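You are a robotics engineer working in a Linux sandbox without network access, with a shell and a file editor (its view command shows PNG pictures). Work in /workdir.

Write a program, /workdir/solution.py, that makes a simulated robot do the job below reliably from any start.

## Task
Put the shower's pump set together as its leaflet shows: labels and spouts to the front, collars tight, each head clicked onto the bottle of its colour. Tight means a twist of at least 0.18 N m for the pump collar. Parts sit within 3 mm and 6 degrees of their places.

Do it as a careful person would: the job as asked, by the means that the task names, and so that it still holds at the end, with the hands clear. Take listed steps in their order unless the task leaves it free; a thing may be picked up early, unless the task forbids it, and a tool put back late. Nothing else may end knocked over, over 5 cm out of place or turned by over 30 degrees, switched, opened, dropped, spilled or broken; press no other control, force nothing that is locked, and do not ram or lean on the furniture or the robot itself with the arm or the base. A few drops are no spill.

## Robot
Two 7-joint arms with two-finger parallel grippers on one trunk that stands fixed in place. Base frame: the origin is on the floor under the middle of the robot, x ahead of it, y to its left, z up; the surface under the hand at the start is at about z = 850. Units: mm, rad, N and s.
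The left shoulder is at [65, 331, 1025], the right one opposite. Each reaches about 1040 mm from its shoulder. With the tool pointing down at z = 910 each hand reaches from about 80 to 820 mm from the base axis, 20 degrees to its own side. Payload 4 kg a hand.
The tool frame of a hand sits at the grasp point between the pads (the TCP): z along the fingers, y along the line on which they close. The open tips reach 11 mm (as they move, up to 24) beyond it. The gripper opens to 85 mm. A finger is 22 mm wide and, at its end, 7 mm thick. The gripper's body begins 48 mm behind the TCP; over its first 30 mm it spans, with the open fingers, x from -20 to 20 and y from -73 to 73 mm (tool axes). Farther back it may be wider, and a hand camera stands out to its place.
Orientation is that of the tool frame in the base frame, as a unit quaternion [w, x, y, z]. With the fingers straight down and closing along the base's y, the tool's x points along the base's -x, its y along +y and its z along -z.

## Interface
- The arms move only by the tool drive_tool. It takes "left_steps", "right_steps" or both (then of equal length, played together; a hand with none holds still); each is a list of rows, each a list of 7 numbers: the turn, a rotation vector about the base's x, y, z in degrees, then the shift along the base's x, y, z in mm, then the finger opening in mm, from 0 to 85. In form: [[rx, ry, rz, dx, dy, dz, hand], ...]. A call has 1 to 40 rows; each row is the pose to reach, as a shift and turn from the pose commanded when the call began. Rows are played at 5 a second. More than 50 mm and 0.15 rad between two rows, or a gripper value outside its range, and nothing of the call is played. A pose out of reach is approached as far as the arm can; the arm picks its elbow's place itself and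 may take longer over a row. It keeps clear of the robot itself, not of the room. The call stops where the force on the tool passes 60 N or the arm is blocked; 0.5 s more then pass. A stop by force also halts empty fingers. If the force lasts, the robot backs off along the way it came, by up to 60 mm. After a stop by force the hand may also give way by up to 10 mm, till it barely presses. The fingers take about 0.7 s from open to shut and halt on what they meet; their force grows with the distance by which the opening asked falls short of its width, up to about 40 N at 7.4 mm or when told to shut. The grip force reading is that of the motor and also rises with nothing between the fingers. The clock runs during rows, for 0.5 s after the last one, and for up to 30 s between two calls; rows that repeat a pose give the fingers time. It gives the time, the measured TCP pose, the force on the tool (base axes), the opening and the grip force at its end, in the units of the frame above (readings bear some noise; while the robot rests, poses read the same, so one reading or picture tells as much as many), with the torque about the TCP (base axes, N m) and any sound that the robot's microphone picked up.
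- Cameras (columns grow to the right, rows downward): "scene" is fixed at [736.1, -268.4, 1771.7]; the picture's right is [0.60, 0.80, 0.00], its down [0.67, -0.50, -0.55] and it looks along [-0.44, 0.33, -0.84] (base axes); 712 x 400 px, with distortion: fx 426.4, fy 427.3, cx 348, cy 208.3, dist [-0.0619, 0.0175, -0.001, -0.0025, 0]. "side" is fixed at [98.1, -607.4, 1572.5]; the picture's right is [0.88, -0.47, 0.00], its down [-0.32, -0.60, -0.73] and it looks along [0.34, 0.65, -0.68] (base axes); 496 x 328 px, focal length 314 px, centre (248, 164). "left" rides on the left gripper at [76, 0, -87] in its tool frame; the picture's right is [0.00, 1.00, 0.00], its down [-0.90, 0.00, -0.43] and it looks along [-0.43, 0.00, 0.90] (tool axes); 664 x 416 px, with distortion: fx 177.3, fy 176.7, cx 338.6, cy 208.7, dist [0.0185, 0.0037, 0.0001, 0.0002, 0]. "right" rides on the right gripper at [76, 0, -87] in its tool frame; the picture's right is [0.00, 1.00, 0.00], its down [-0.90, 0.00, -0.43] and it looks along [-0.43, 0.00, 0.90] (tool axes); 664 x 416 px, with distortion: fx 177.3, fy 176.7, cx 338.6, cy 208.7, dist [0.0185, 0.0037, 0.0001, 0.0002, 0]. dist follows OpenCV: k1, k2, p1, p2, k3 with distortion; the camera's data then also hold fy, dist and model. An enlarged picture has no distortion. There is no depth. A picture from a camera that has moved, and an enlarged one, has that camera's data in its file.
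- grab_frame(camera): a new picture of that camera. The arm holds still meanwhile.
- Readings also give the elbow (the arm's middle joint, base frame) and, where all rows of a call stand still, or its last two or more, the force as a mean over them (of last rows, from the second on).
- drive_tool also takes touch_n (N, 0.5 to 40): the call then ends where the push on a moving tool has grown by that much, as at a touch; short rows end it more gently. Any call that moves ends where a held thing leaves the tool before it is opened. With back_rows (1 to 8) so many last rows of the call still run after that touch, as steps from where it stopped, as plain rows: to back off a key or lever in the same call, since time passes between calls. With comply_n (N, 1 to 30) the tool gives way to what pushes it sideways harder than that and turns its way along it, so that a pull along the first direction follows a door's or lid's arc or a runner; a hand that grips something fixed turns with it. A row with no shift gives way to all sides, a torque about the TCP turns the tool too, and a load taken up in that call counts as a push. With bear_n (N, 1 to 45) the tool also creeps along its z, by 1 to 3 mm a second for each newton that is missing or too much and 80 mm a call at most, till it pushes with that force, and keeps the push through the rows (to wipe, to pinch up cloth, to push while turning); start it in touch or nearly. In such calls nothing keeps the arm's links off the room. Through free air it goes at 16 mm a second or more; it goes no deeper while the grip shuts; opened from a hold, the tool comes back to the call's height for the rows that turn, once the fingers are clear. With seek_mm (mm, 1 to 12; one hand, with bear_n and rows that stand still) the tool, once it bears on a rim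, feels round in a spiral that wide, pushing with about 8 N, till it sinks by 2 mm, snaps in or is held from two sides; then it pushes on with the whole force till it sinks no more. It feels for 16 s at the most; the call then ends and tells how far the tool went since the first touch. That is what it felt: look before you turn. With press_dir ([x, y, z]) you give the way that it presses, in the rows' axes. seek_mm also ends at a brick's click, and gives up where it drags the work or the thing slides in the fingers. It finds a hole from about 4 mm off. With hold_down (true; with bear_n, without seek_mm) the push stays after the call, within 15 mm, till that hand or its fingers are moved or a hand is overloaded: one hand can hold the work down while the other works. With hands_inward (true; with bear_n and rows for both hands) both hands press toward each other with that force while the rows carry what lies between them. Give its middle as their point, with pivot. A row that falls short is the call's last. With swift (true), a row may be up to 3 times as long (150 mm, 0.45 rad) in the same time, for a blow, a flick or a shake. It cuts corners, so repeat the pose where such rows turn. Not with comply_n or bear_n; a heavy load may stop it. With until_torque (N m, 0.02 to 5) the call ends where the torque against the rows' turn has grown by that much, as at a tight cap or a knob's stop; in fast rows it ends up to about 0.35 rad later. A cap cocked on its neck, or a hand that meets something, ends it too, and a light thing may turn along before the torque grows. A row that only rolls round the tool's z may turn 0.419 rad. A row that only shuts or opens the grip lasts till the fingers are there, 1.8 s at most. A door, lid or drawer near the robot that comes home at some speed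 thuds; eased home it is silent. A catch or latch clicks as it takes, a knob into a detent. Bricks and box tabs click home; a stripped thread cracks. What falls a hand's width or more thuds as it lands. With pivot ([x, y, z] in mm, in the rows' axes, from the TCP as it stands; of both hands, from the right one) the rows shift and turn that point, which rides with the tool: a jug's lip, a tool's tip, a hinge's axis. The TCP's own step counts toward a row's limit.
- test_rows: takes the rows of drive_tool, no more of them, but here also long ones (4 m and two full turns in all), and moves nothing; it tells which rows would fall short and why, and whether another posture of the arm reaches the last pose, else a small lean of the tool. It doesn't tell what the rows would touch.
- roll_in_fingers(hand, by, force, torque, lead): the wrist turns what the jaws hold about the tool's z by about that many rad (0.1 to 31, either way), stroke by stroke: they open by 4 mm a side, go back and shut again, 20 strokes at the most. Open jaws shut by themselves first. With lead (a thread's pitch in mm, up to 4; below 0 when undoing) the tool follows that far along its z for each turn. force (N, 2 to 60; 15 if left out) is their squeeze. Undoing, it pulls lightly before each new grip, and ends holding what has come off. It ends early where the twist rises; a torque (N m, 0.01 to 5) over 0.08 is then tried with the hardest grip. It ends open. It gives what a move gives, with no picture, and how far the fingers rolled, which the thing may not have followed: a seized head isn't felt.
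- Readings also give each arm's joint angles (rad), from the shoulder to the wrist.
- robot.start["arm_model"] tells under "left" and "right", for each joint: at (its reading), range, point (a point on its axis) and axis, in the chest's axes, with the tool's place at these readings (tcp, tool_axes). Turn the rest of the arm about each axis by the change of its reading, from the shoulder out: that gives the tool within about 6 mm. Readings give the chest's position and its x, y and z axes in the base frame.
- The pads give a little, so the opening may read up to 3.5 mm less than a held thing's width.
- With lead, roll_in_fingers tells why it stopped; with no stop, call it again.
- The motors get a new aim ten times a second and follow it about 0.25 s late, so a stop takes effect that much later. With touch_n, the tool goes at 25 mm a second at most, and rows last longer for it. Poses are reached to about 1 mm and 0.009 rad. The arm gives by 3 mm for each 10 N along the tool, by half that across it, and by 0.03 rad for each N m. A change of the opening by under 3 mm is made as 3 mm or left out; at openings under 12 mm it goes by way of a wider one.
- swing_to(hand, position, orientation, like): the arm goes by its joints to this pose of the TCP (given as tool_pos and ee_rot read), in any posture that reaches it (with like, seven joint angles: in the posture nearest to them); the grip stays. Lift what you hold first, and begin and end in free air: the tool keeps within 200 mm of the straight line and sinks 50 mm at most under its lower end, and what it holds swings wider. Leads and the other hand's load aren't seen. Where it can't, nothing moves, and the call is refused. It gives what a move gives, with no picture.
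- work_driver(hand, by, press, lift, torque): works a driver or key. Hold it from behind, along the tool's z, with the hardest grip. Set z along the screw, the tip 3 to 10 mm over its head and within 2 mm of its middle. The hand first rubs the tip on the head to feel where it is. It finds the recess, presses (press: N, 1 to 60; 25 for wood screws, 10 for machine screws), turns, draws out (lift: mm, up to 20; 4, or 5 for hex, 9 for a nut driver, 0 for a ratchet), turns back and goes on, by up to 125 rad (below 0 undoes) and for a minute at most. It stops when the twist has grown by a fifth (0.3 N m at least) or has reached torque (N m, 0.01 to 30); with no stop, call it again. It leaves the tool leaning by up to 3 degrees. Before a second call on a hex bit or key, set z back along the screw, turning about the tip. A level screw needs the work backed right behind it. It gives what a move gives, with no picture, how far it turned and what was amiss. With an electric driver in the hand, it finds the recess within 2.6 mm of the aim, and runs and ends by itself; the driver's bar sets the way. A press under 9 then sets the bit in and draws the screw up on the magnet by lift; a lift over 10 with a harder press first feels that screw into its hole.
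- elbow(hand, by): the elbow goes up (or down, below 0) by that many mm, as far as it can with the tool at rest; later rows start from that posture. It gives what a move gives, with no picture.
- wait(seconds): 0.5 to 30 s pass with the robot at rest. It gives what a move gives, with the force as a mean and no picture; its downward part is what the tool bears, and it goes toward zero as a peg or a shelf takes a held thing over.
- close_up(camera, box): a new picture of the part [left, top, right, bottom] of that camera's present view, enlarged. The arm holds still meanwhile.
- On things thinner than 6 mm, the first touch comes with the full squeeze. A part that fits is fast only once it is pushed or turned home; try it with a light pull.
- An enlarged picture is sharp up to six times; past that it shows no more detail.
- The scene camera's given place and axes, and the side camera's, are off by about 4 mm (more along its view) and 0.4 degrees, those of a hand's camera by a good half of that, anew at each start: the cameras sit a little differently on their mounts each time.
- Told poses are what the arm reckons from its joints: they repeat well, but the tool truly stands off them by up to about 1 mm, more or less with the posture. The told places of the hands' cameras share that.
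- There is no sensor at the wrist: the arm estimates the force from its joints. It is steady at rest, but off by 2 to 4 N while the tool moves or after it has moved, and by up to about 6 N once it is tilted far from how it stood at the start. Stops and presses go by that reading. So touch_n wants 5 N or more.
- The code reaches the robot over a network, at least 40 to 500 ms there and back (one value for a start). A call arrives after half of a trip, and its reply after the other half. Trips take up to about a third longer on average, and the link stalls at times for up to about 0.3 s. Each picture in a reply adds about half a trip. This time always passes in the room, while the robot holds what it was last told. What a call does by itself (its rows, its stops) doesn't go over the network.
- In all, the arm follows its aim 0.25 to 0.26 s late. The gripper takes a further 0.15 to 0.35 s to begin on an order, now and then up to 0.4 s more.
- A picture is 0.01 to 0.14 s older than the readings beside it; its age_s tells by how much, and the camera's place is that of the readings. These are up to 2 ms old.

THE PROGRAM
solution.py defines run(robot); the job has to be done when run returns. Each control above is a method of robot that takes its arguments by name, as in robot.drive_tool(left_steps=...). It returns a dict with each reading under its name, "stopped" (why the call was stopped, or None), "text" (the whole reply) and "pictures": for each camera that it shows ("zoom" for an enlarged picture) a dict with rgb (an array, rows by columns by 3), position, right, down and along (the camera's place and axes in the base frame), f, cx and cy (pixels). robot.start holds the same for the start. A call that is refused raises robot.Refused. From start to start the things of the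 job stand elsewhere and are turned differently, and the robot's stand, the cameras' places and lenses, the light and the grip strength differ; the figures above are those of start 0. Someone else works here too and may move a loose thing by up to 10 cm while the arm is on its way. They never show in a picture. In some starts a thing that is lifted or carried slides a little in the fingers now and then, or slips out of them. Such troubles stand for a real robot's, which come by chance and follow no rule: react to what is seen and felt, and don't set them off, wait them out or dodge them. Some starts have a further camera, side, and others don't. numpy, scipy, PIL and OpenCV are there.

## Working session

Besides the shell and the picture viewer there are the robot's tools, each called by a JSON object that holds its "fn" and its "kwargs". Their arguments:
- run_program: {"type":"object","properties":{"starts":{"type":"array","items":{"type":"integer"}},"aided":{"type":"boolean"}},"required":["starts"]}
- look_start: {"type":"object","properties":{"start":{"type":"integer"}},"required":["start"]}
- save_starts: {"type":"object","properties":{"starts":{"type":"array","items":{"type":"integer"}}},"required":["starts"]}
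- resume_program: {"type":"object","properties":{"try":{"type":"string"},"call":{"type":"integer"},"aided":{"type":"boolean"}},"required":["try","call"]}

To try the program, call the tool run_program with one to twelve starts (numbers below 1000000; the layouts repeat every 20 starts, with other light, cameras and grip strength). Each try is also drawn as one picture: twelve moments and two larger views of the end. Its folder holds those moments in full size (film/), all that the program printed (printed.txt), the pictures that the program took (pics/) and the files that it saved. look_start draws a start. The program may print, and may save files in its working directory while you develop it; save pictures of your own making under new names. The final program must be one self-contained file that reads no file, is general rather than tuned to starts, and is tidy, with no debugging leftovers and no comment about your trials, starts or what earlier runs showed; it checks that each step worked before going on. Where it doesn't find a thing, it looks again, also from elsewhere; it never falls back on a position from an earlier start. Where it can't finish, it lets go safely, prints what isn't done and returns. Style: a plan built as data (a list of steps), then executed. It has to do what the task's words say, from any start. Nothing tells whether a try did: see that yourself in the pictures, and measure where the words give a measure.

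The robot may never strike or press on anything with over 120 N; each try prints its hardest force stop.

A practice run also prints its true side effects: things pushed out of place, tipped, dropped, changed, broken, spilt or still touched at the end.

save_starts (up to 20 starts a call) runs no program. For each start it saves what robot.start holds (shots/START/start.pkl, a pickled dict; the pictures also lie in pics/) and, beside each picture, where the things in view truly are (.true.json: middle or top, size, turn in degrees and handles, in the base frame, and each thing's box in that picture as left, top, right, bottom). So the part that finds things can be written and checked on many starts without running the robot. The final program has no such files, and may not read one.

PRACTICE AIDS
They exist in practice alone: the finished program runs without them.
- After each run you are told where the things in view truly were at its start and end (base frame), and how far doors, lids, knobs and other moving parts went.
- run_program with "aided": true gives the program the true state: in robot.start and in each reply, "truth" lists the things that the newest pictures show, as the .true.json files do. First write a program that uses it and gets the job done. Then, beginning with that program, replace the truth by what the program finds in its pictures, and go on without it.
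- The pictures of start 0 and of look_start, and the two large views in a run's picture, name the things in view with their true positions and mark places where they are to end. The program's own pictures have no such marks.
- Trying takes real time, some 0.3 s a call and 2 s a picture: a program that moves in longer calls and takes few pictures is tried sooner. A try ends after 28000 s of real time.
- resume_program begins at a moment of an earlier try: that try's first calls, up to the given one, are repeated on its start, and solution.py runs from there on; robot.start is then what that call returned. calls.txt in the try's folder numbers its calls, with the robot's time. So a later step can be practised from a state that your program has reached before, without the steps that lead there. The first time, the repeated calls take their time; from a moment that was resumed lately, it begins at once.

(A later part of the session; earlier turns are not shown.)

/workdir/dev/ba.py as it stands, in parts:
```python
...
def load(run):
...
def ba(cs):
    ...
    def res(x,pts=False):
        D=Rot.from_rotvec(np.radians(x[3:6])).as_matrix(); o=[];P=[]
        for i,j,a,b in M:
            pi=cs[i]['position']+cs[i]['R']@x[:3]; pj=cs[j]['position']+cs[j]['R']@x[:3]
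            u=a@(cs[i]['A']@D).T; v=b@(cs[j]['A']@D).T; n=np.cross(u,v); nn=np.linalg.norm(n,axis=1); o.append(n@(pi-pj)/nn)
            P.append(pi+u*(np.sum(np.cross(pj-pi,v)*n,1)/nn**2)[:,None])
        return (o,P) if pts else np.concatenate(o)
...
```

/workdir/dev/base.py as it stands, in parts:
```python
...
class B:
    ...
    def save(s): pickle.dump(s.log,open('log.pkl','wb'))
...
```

View /workdir/v/a.png

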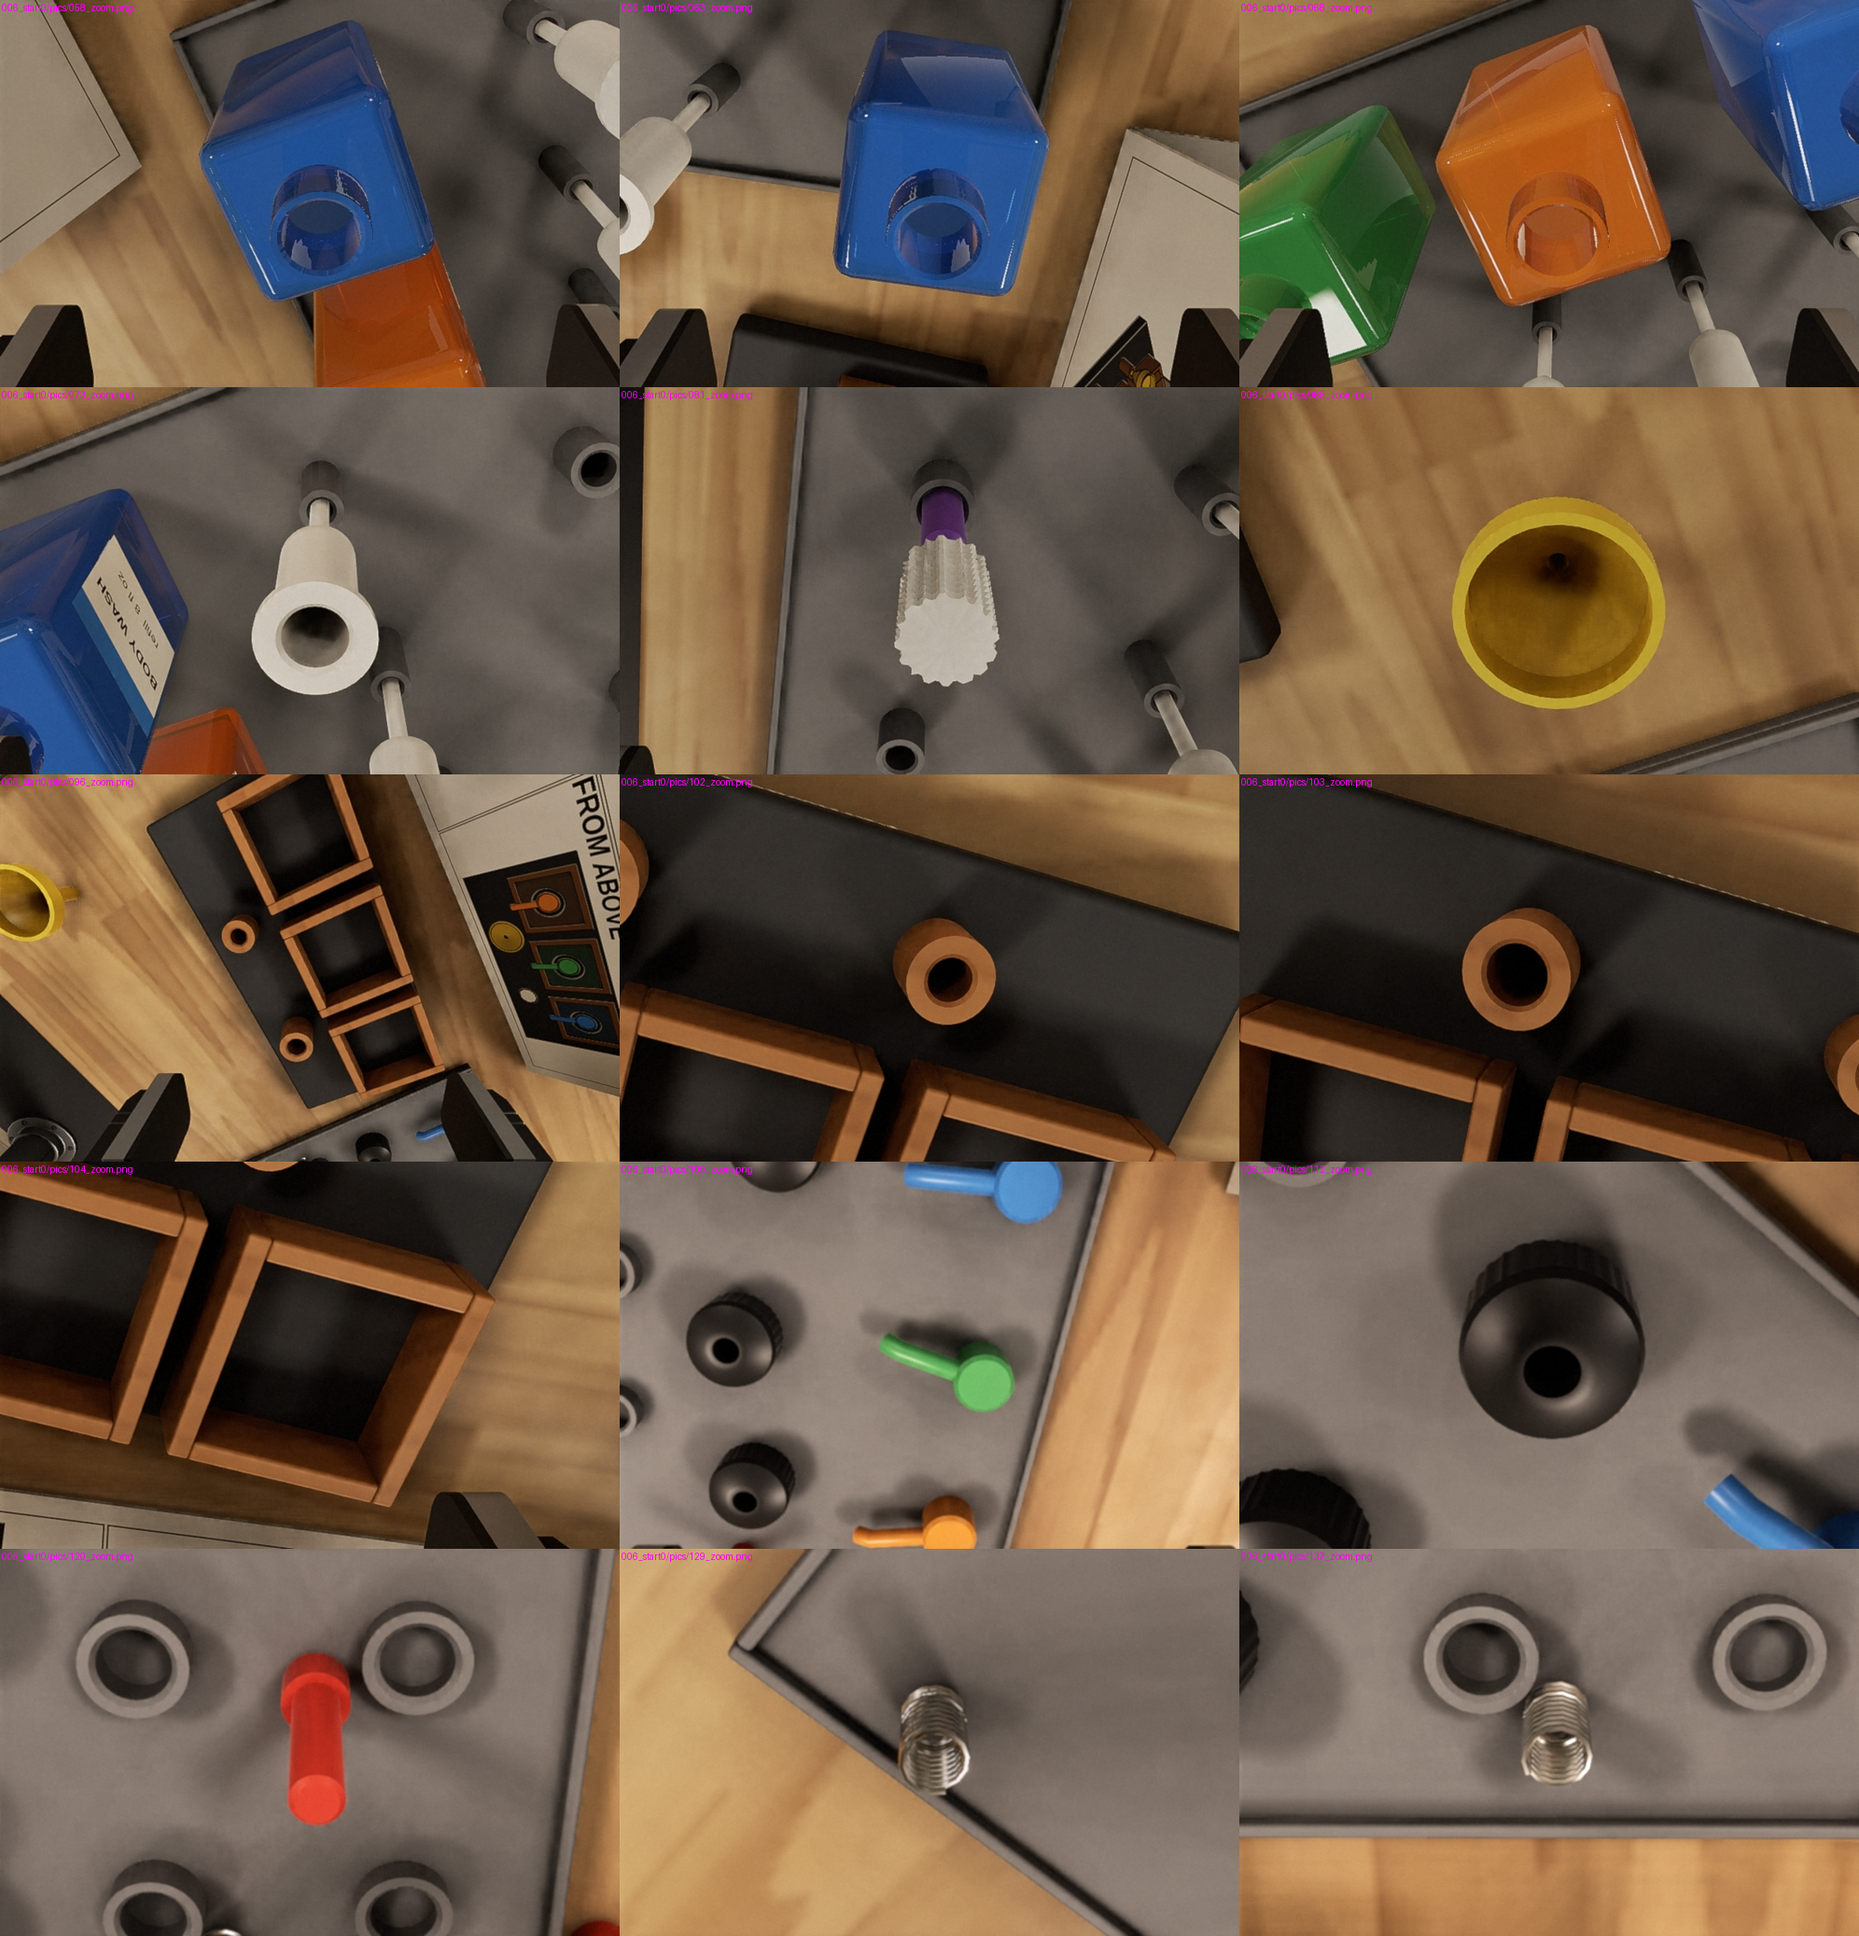

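```bash
cd /workdir; mkdir -p src; cat > src/10_geometry.py <<'EOF'
import itertools
from dataclasses import dataclass, field

import cv2
import numpy as np
from scipy.optimize import least_squares
from scipy.spatial.transform import Rotation

# ---------------------------------------------------------------------------
# Geometry. Lengths are in mm, angles in degrees, poses are 4 x 4 matrices.
# ---------------------------------------------------------------------------

UP = np.array([0.0, 0.0, 1.0])
norm = np.linalg.norm
inv = np.linalg.inv


def unit(v):
    return v / (norm(v, axis=-1, keepdims=True) + 1e-12)


def wrap(angle):
    return (angle + 180.0) % 360.0 - 180.0


def heading(v):
    return float(np.degrees(np.arctan2(v[1], v[0])))


def angle_between(a, b):
    return float(np.degrees(np.arccos(np.clip(unit(a) @ unit(b), -1.0, 1.0))))


def shift(x=0.0, y=0.0, z=0.0):
    pose = np.eye(4)
    pose[:3, 3] = x, y, z
    return pose


def turn(x=0.0, y=0.0, z=0.0):
    pose = np.eye(4)
    pose[:3, :3] = cv2.Rodrigues(np.radians([x, y, z]).astype(float))[0]
    return pose


def turn_vector(pose):
    return Rotation.from_matrix(pose[:3, :3]).as_rotvec(degrees=True)


def turn_onto(a, b):
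    """The least turn that takes direction a to direction b."""
    return turn(*(unit(np.cross(a, b)) * angle_between(a, b)))


def carry(pose, points):
    return np.asarray(points, float) @ pose[:3, :3].T + pose[:3, 3]


def lean_of(pose):
    return angle_between(pose[:3, 2], UP)


def span(low, high, step):
    return np.linspace(low, high, int(round((high - low) / step)) + 1)


def grid(*axes):
    return np.stack(np.meshgrid(*axes, indexing="ij"), -1).reshape(-1, len(axes)).astype(float)


# An edge is a table of samples: point, tangent, radius, slope. Where the radius
# is not zero, the point lies on the axis of a round body and the edge is that
# body's outline as the camera sees it.


def line(a, b, r0=0.0, r1=0.0, step=1.2):
    a, b = np.array(a, float), np.array(b, float)
    length = norm(b - a)
    count = max(2, int(length / step))
    t = ((np.arange(count) + 0.5) / count)[:, None]
    slope = (abs(r1) - abs(r0)) / length
    return np.hstack([a + t * (b - a), 0 * t + unit(b - a), r0 + t * (r1 - r0), 0 * t + slope])


def flanks(a, b, r0, r1, step=1.2):
    return np.vstack([line(a, b, r0, r1, step), line(a, b, -r0, -r1, step)])


def ring(z, r, x=0.0, y=0.0, step=1.2):
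    t = np.linspace(0, 2 * np.pi, max(12, int(2 * np.pi * r / step)), endpoint=False)
    c, s, o = np.cos(t), np.sin(t), 0 * t
    return np.stack([x + r * c, y + r * s, z + o, -s, c, o, o, o], 1)


def polygon(corners, step=3.0):
    return np.vstack([line(a, b, step=step) for a, b in zip(corners, np.roll(corners, 1, 0))])


def rectangle(x, y, z, half_x, half_y, step=3.0):
    signs = ((-1, -1), (1, -1), (1, 1), (-1, 1))
    return polygon([(x + i * half_x, y + j * half_y, z) for i, j in signs], step)


class Rod:
    """A solid cylinder or cut cone from a to b; plain numbers are heights on the z axis."""

    def __init__(self, a, b, r0, r1=None):
        self.a, self.b = (UP * end if np.isscalar(end) else np.array(end, float) for end in (a, b))
        self.r0, self.r1 = r0, r0 if r1 is None else r1
        self.length, self.axis = norm(self.b - self.a), unit(self.b - self.a)

    def distance(self, points):
        offset = points - self.a
        along = offset @ self.axis
        radial = np.sqrt(np.maximum(np.einsum("...i,...i", offset, offset) - along**2, 0))
        side = radial - self.r0 - (self.r1 - self.r0) * np.clip(along / self.length, 0, 1)
        end = np.maximum(-along, along - self.length)
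        return np.where((side > 0) & (end > 0), np.hypot(side, end), np.maximum(side, end))

    def outline(self):
        return [flanks(self.a, self.b, self.r0, self.r1)]

    def surface(self, step):
        frame = shift(*self.a) @ turn_onto(UP, self.axis)
        heights = span(0, self.length, min(step, self.length))
        rings = [(z, np.interp(z, (0, self.length), (self.r0, self.r1))) for z in heights]
        rings += [(z, r) for z, top in (rings[0], rings[-1]) for r in np.arange(step / 2, top, step)]
        return carry(frame, np.vstack([ring(z, r, step=step)[:, :3] for z, r in rings]))


class Block:
    """A solid box between two corners, with its edges rounded by a radius."""

    def __init__(self, low, high, radius=0.0):
        self.middle = (np.array(low, float) + high) / 2
        self.half = abs(np.array(high, float) - low) / 2
        self.radius = radius

    def distance(self, points):
        q = abs(points - self.middle) - self.half + self.radius
        return norm(np.maximum(q, 0), axis=-1) + np.minimum(q.max(-1), 0) - self.radius

    def outline(self):
        if not self.radius:
            return []
        corners = self.middle + grid((-1, 1), (-1, 1), (-1, 1)) * (self.half - self.radius)
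        pairs = [(a, b) for a, b in itertools.combinations(corners, 2) if np.sum(a != b) == 1]
        return [flanks(a, b, self.radius, self.radius, 2.5) for a, b in pairs]

    def surface(self, step):
        points = grid(*(span(-h, h, min(step, 2 * h)) for h in self.half))
        return self.middle + points[(abs(points) > self.half - 1e-6).any(1)]


class Shape:
    """A rigid body: the solids that it is made of and the edges that show in pictures."""

    def __init__(self, solids, edges=()):
        self.solids = solids
        self.edges = np.vstack([np.zeros((0, 8)), *edges, *(e for s in solids for e in s.outline())])
        self.skin = self.surface(4.0)
        self.middle = (self.skin.min(0) + self.skin.max(0)) / 2
        self.reach = norm(self.skin - self.middle, axis=1).max()

    def surface(self, step):
        points = np.vstack([solid.surface(step) for solid in self.solids])
        return points[self.distance(points) > -0.1]

    def distance(self, points):
        return np.min([solid.distance(points) for solid in self.solids], 0)

    def gap(self, pose, points, limit):
        """The distance of each point from the body at that pose, up to a limit."""
        local = carry(inv(pose), points)
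        near = np.all(abs(local - self.middle) < np.ptp(self.skin, axis=0) / 2 + limit, -1)
        gaps = np.full(near.shape, float(limit))
        if near.any():
            gaps[near] = np.minimum(self.distance(local[near]), limit)
        return gaps

    def hides(self, pose, points, eye, margin=-0.12):
        """Which points the body hides from the eye."""
        rays = unit(eye - points)
        to_middle = carry(pose, self.middle) - points
        nearest = np.sum(to_middle * rays, 1)
        tested = (norm(to_middle - rays * nearest[:, None], axis=1) < self.reach + 1) & (nearest > -self.reach)
        steps = np.arange(0, 2 * self.reach, min(2.5, max(1.0, self.reach / 30)))
        along = np.maximum(nearest[tested] - self.reach, 0.6)[:, None] + steps
        marched = points[tested, None] + rays[tested, None] * along[..., None]
        tested[tested] = (self.gap(pose, marched, 3.0) < margin).any(1)
        return tested

    def contour(self, pose, eye):
        """Points and tangents of all edges as seen from the eye, and which of them exist."""
        points, tangents = carry(pose, self.edges[:, :3]), self.edges[:, 3:6] @ pose[:3, :3].T
        radius, slope = self.edges[:, 6:7], self.edges[:, 7:8]
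        along = np.sum((eye - points) * tangents, 1, keepdims=True)
        across = eye - points - along * tangents
        cosine = (abs(radius) + slope * along) / (norm(across, axis=1, keepdims=True) + 1e-9)
        sine = np.sign(radius) * np.sqrt(np.maximum(1 - cosine**2, 0))
        outward = cosine * unit(across) + sine * np.cross(tangents, unit(across))
        return points + abs(radius) * outward, tangents + slope * outward, abs(cosine[:, 0]) < 0.97


EOF
cat > dev/meas.py <<'EOF'
import sys; sys.path.insert(0,'/workdir/dev');sys.path.insert(0,'/workdir')
from ba import *; from mont import mont
exec(open('/workdir/src/10_geometry.py').read())
NOM=np.array([0,-75.7*.903+87*.43,-75.7*.43-87*.903])
class V:
    def __init__(s,c,x=np.zeros(6),src='tool'):
        s.c=c; s.rgb=c['rgb']; s.f=c['f']; s.centre=np.array([c['cx'],c['cy']])-.5; s.src=src; s.set(x)
        im=cv2.GaussianBlur(np.sqrt(s.rgb.astype(np.float32)+8)*20,(0,0),1.); s.gx=cv2.Sobel(im,-1,1,0)/8; s.gy=cv2.Sobel(im,-1,0,1)/8
    def set(s,x):
        c=s.c; s.position=(c['position'] if s.src=='cam' else c['p']+c['A']@NOM)+c['R']@x[:3]; s.axes=c['A']@turn(*x[3:6])[:3,:3]
    def project(s,P):
        q=(P-s.position)@s.axes; return q[...,:2]/q[...,2:]*s.f+s.centre
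    def ray(s,uv): return np.array([*((np.array(uv)-s.centre)/s.f),1])@s.axes.T
    def atz(s,uv,z): r=s.ray(uv); return s.position+r*(z-s.position[2])/r[2]
def samp(im,uv): return cv2.remap(im,uv[...,0].astype(np.float32),uv[...,1].astype(np.float32),cv2.INTER_LINEAR)
def vis(v,sh,T):
    P,t,ok=sh.contour(T,v.position); uv=v.project(P); ok&=(uv>5).all(1)&(uv<[658,409]).all(1); ok[ok]=~sh.hides(T,P[ok],v.position)
    d=unit(v.project(P+.1*t)-uv); return uv,np.c_[-d[:,1],d[:,0]],ok
def search(v,uv,n,R):
    s=np.arange(-R,R+.1,.5); q=uv[:,None]+n[:,None]*s[:,None]; gx,gy=samp(v.gx,q),samp(v.gy,q)
    g=norm(gx*n[:,None,:1]+gy*n[:,None,1:],axis=2); a=norm(gy*n[:,None,:1]-gx*n[:,None,1:],axis=2)
    pk=(g[:,1:-1]>g[:,:-2])&(g[:,1:-1]>=g[:,2:])&(g[:,1:-1]>1.5)&(g[:,1:-1]>2*a[:,1:-1])
    w=pk*np.sqrt(g[:,1:-1])*np.exp(-.5*(s[1:-1]/R*2)**2); k=w.argmax(1)+1; i=np.arange(len(k)); km=np.clip(k-2,0,len(s)-1); kp=np.clip(k+2,0,len(s)-1)
    o=s[k]+np.clip(.5*(g[i,km]-g[i,kp])/(g[i,km]-2*g[i,k]+g[i,kp]-1e-9),-.5,.5)
    return uv+n*o[:,None],w.max(1)>0
def gfit(fn,x0,sig,Rs=(14,10,7,5,3,3)):
    """fn(x)->list of (view,shape,pose), may set view poses"""
    x0=np.array(x0,float); x=x0.copy()
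    for R in Rs:
        O=[]
        for v,sh,T in fn(x):
            uv,n,ok=vis(v,sh,T); q,g=search(v,uv,n,R); O.append((q,n,ok&g))
        def res(x):
            return np.concatenate([np.sum((v.project(sh.contour(T,v.position)[0])-q)*n,1)[ok] for (v,sh,T),(q,n,ok) in zip(fn(x),O)])
        r=res(x); J=np.array([(res(x+e*1e-4)-r)/1e-4 for e in np.eye(len(x))]).T; d=np.zeros(len(x))
        for it in range(8):
            w=1/(1+((r+J@d)/(R/5))**2)**2; d=-np.linalg.solve(J.T@(J*w[:,None])+np.diag(1/np.square(sig)),J.T@(w*r)+(x-x0)/np.square(sig))
        x=x+d
    return x,np.median(abs(r+J@d))
def draw(v,sh,T,crop=True,size=330):
    uv,n,ok=vis(v,sh,T); uv=uv[ok]; lo,hi=uv.min(0)-15,uv.max(0)+15; c=(lo+hi)/2; k=size/max(hi-lo)
    M=np.array([[k,0,size/2-k*c[0]],[0,k,size/2-k*c[1]]]); im=cv2.warpAffine(v.rgb,M,(size,size),flags=cv2.INTER_CUBIC)
    for p in uv*k+M[:,2]: im[int(round(p[1])),int(round(p[0]))]=(0,255,255)
    return Image.fromarray(im)
def ortho(v,c,w,z0,z1,k=4):
    d=v.position-[*c,0]; u=unit(np.array([-d[1],d[0],0])); a,b=np.meshgrid(np.arange(-w,w,1/k),np.arange(z1,z0,-1/k))
    im=samp(v.rgb,v.project(np.array([*c,0])+a[...,None]*u+b[...,None]*UP)).copy()
    for z in range(int(z0/10+1)*10-5,int(z1),10):
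        y=int((z1-z)*k); cv2.line(im,(0,y),(12,y),(0,255,255)); cv2.putText(im,str(z-855),(12,y+4),0,.4,(0,255,255))
    return Image.fromarray(im)
EOF
cat > dev/m1.py <<'EOF'
from meas import *
cal=pickle.load(open('dev/cal6.pkl','rb'))
def caddy(d):
    pitch,py,o,i,zp,zb,fx,fy,fz,fr,fi,bx,by,bz,br,bi,hx,hy=d
    so=[Block((-hx,-hy,0),(hx,hy,zb)),Rod((fx,fy,zb),(fx,fy,fz),fr),Rod((bx,by,zb),(bx,by,bz),br)]; e=[ring(fz,fr,fx,fy),ring(fz,fi,fx,fy),ring(bz,br,bx,by),ring(bz,bi,bx,by),rectangle(0,0,zb,hx,hy,4.13)]
    for x in(-pitch,0,pitch):
        e+=[rectangle(x,py,zp,o,o),rectangle(x,py,zp,i,i)]
    return Shape(so,e)
ims=[]
for run,p in (('runs/006_start0',(408,69,-96)),('runs/006_start8',(378,-9,162)),('runs/006_start14',(438,-10,-78))):
    L=load(run); vs=[V(c,cal[run,'left']) for c in L[37:45]]
    T=shift(p[0],p[1],850)@turn(z=p[2])
    if run[-1]=='0':
      for v in vs[:3]:
        a,b=np.meshgrid(np.arange(-130,130,.4),np.arange(70,-70,-.4)); im=samp(v.rgb,v.project(carry(T,np.stack([a,b,0*a+40],-1)))).copy()
        for x in range(-120,130,20): cv2.putText(im,str(x),(int((x+130)*2.5),12),0,.35,(0,255,255)); im[::4,int((x+130)*2.5)]=(0,255,255)
        for y in range(-60,70,20): cv2.putText(im,str(y),(0,int((70-y)*2.5)),0,.35,(0,255,255)); im[int((70-y)*2.5),::4]=(0,255,255)
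        ims.append(Image.fromarray(im))
L=load('runs/004_start0'); vs=[V(c) for c in L]
o=Image.new('RGB',(1950,850))
for k,i in enumerate(ims): o.paste(i,(650*k,0))
x=0
for i,c,w,z1,k in ((11,(215,-104),12,900,8),(12,(295,-106),12,900,8),(14,(364,-120),22,900,8),(15,(425,-181),20,900,8),(19,(285,191),28,925,6),(20,(350,302),18,975,4),(21,(270,412),18,975,4),(22,(432,308),32,980,4)):
    im=ortho(vs[i],c,w,842,z1,k); o.paste(im,(x,350)); x+=im.width
o.save('v/a.png')
EOF
PYTHONPATH=dev python3 dev/m1.py
```

```text
Traceback (most recent call last):
  File "/workdir/dev/m1.py", line 1, in <module>
    from meas import *
  File "/workdir/dev/meas.py", line 2, in <module>
    from ba import *; from mont import mont
    ^^^^^^^^^^^^^^^^
  File "/workdir/dev/ba.py", line 1, in <module>
    import pickle,glob,json,numpy as np,cv2,sys
ModuleNotFoundError: No module named 'cv2'
```

View /workdir/v/a.png

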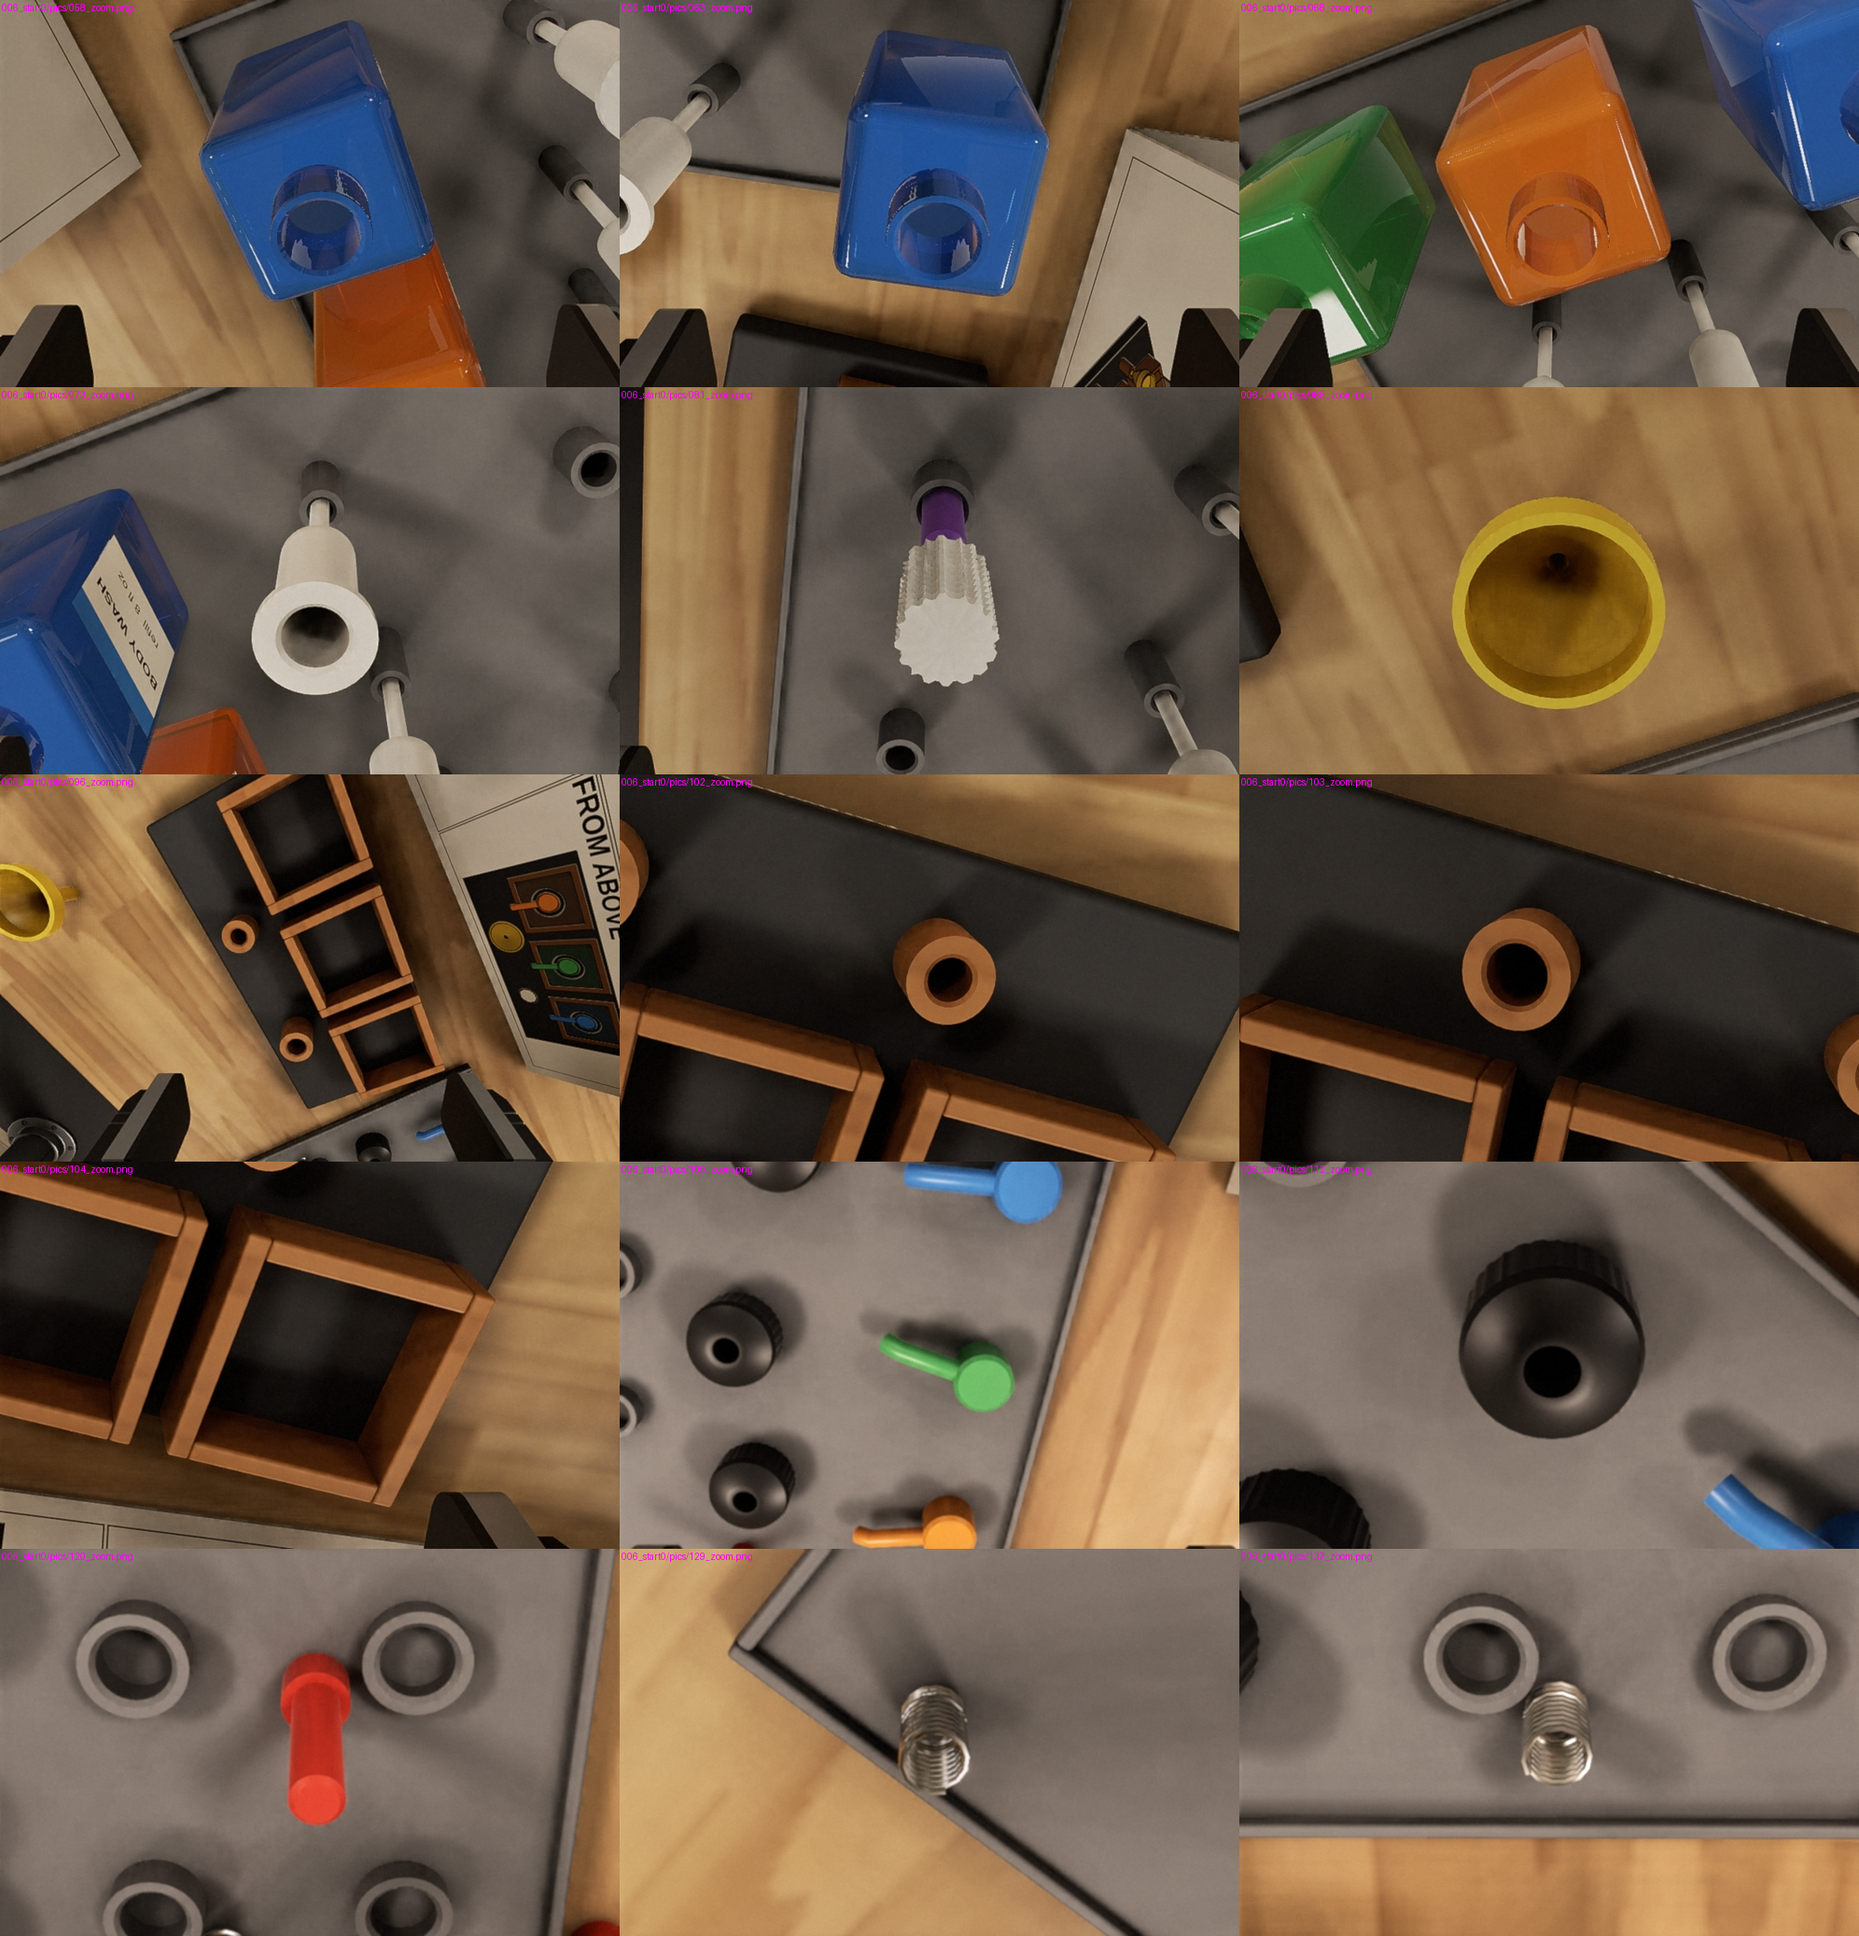

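```bash
cd /workdir; rm -f v/*.png; python3 dev/m1.py
```

```text
Traceback (most recent call last):
  File "/workdir/dev/m1.py", line 19, in <module>
    L=load('runs/004_start0'); vs=[V(c) for c in L]
  File "/workdir/dev/ba.py", line 7, in load
    log=pickle.load(open(run+'/log.pkl','rb')); files=sorted(f for f in glob.glob(run+'/pics/*.png') if '/000_' not in f); out=[];k=0
                    ~~~~^^^^^^^^^^^^^^^^^^^^^
FileNotFoundError: [Errno 2] No such file or directory: 'runs/004_start0/log.pkl'
```

View /workdir/v/a.png

```text
The path /workdir/v/a.png does not exist. Please provide a valid path.
```

```bash
cd /workdir; cat >> dev/meas.py <<'EOF'
def raw(f):
    c={k:np.array(v) if isinstance(v,list) else v for k,v in json.load(open(f[:-3]+'json')).items()}; c['rgb']=np.array(Image.open(f).convert('RGB'))
    c['A']=np.array([c['right'],c['down'],c['along']]).T; c['R']=np.eye(3); return V(c,src='cam')
EOF
python3 - <<'EOF'
s=open('/workdir/dev/m1.py').read()
s=s.replace("L=load('runs/004_start0'); vs=[V(c) for c in L]","vs=[raw(f) for f in sorted(glob.glob('runs/004_start0/pics/*.png'))[4:]]")
open('/workdir/dev/m1.py','w').write(s)
EOF
python3 dev/m1.py
```

```text
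(no output)
```

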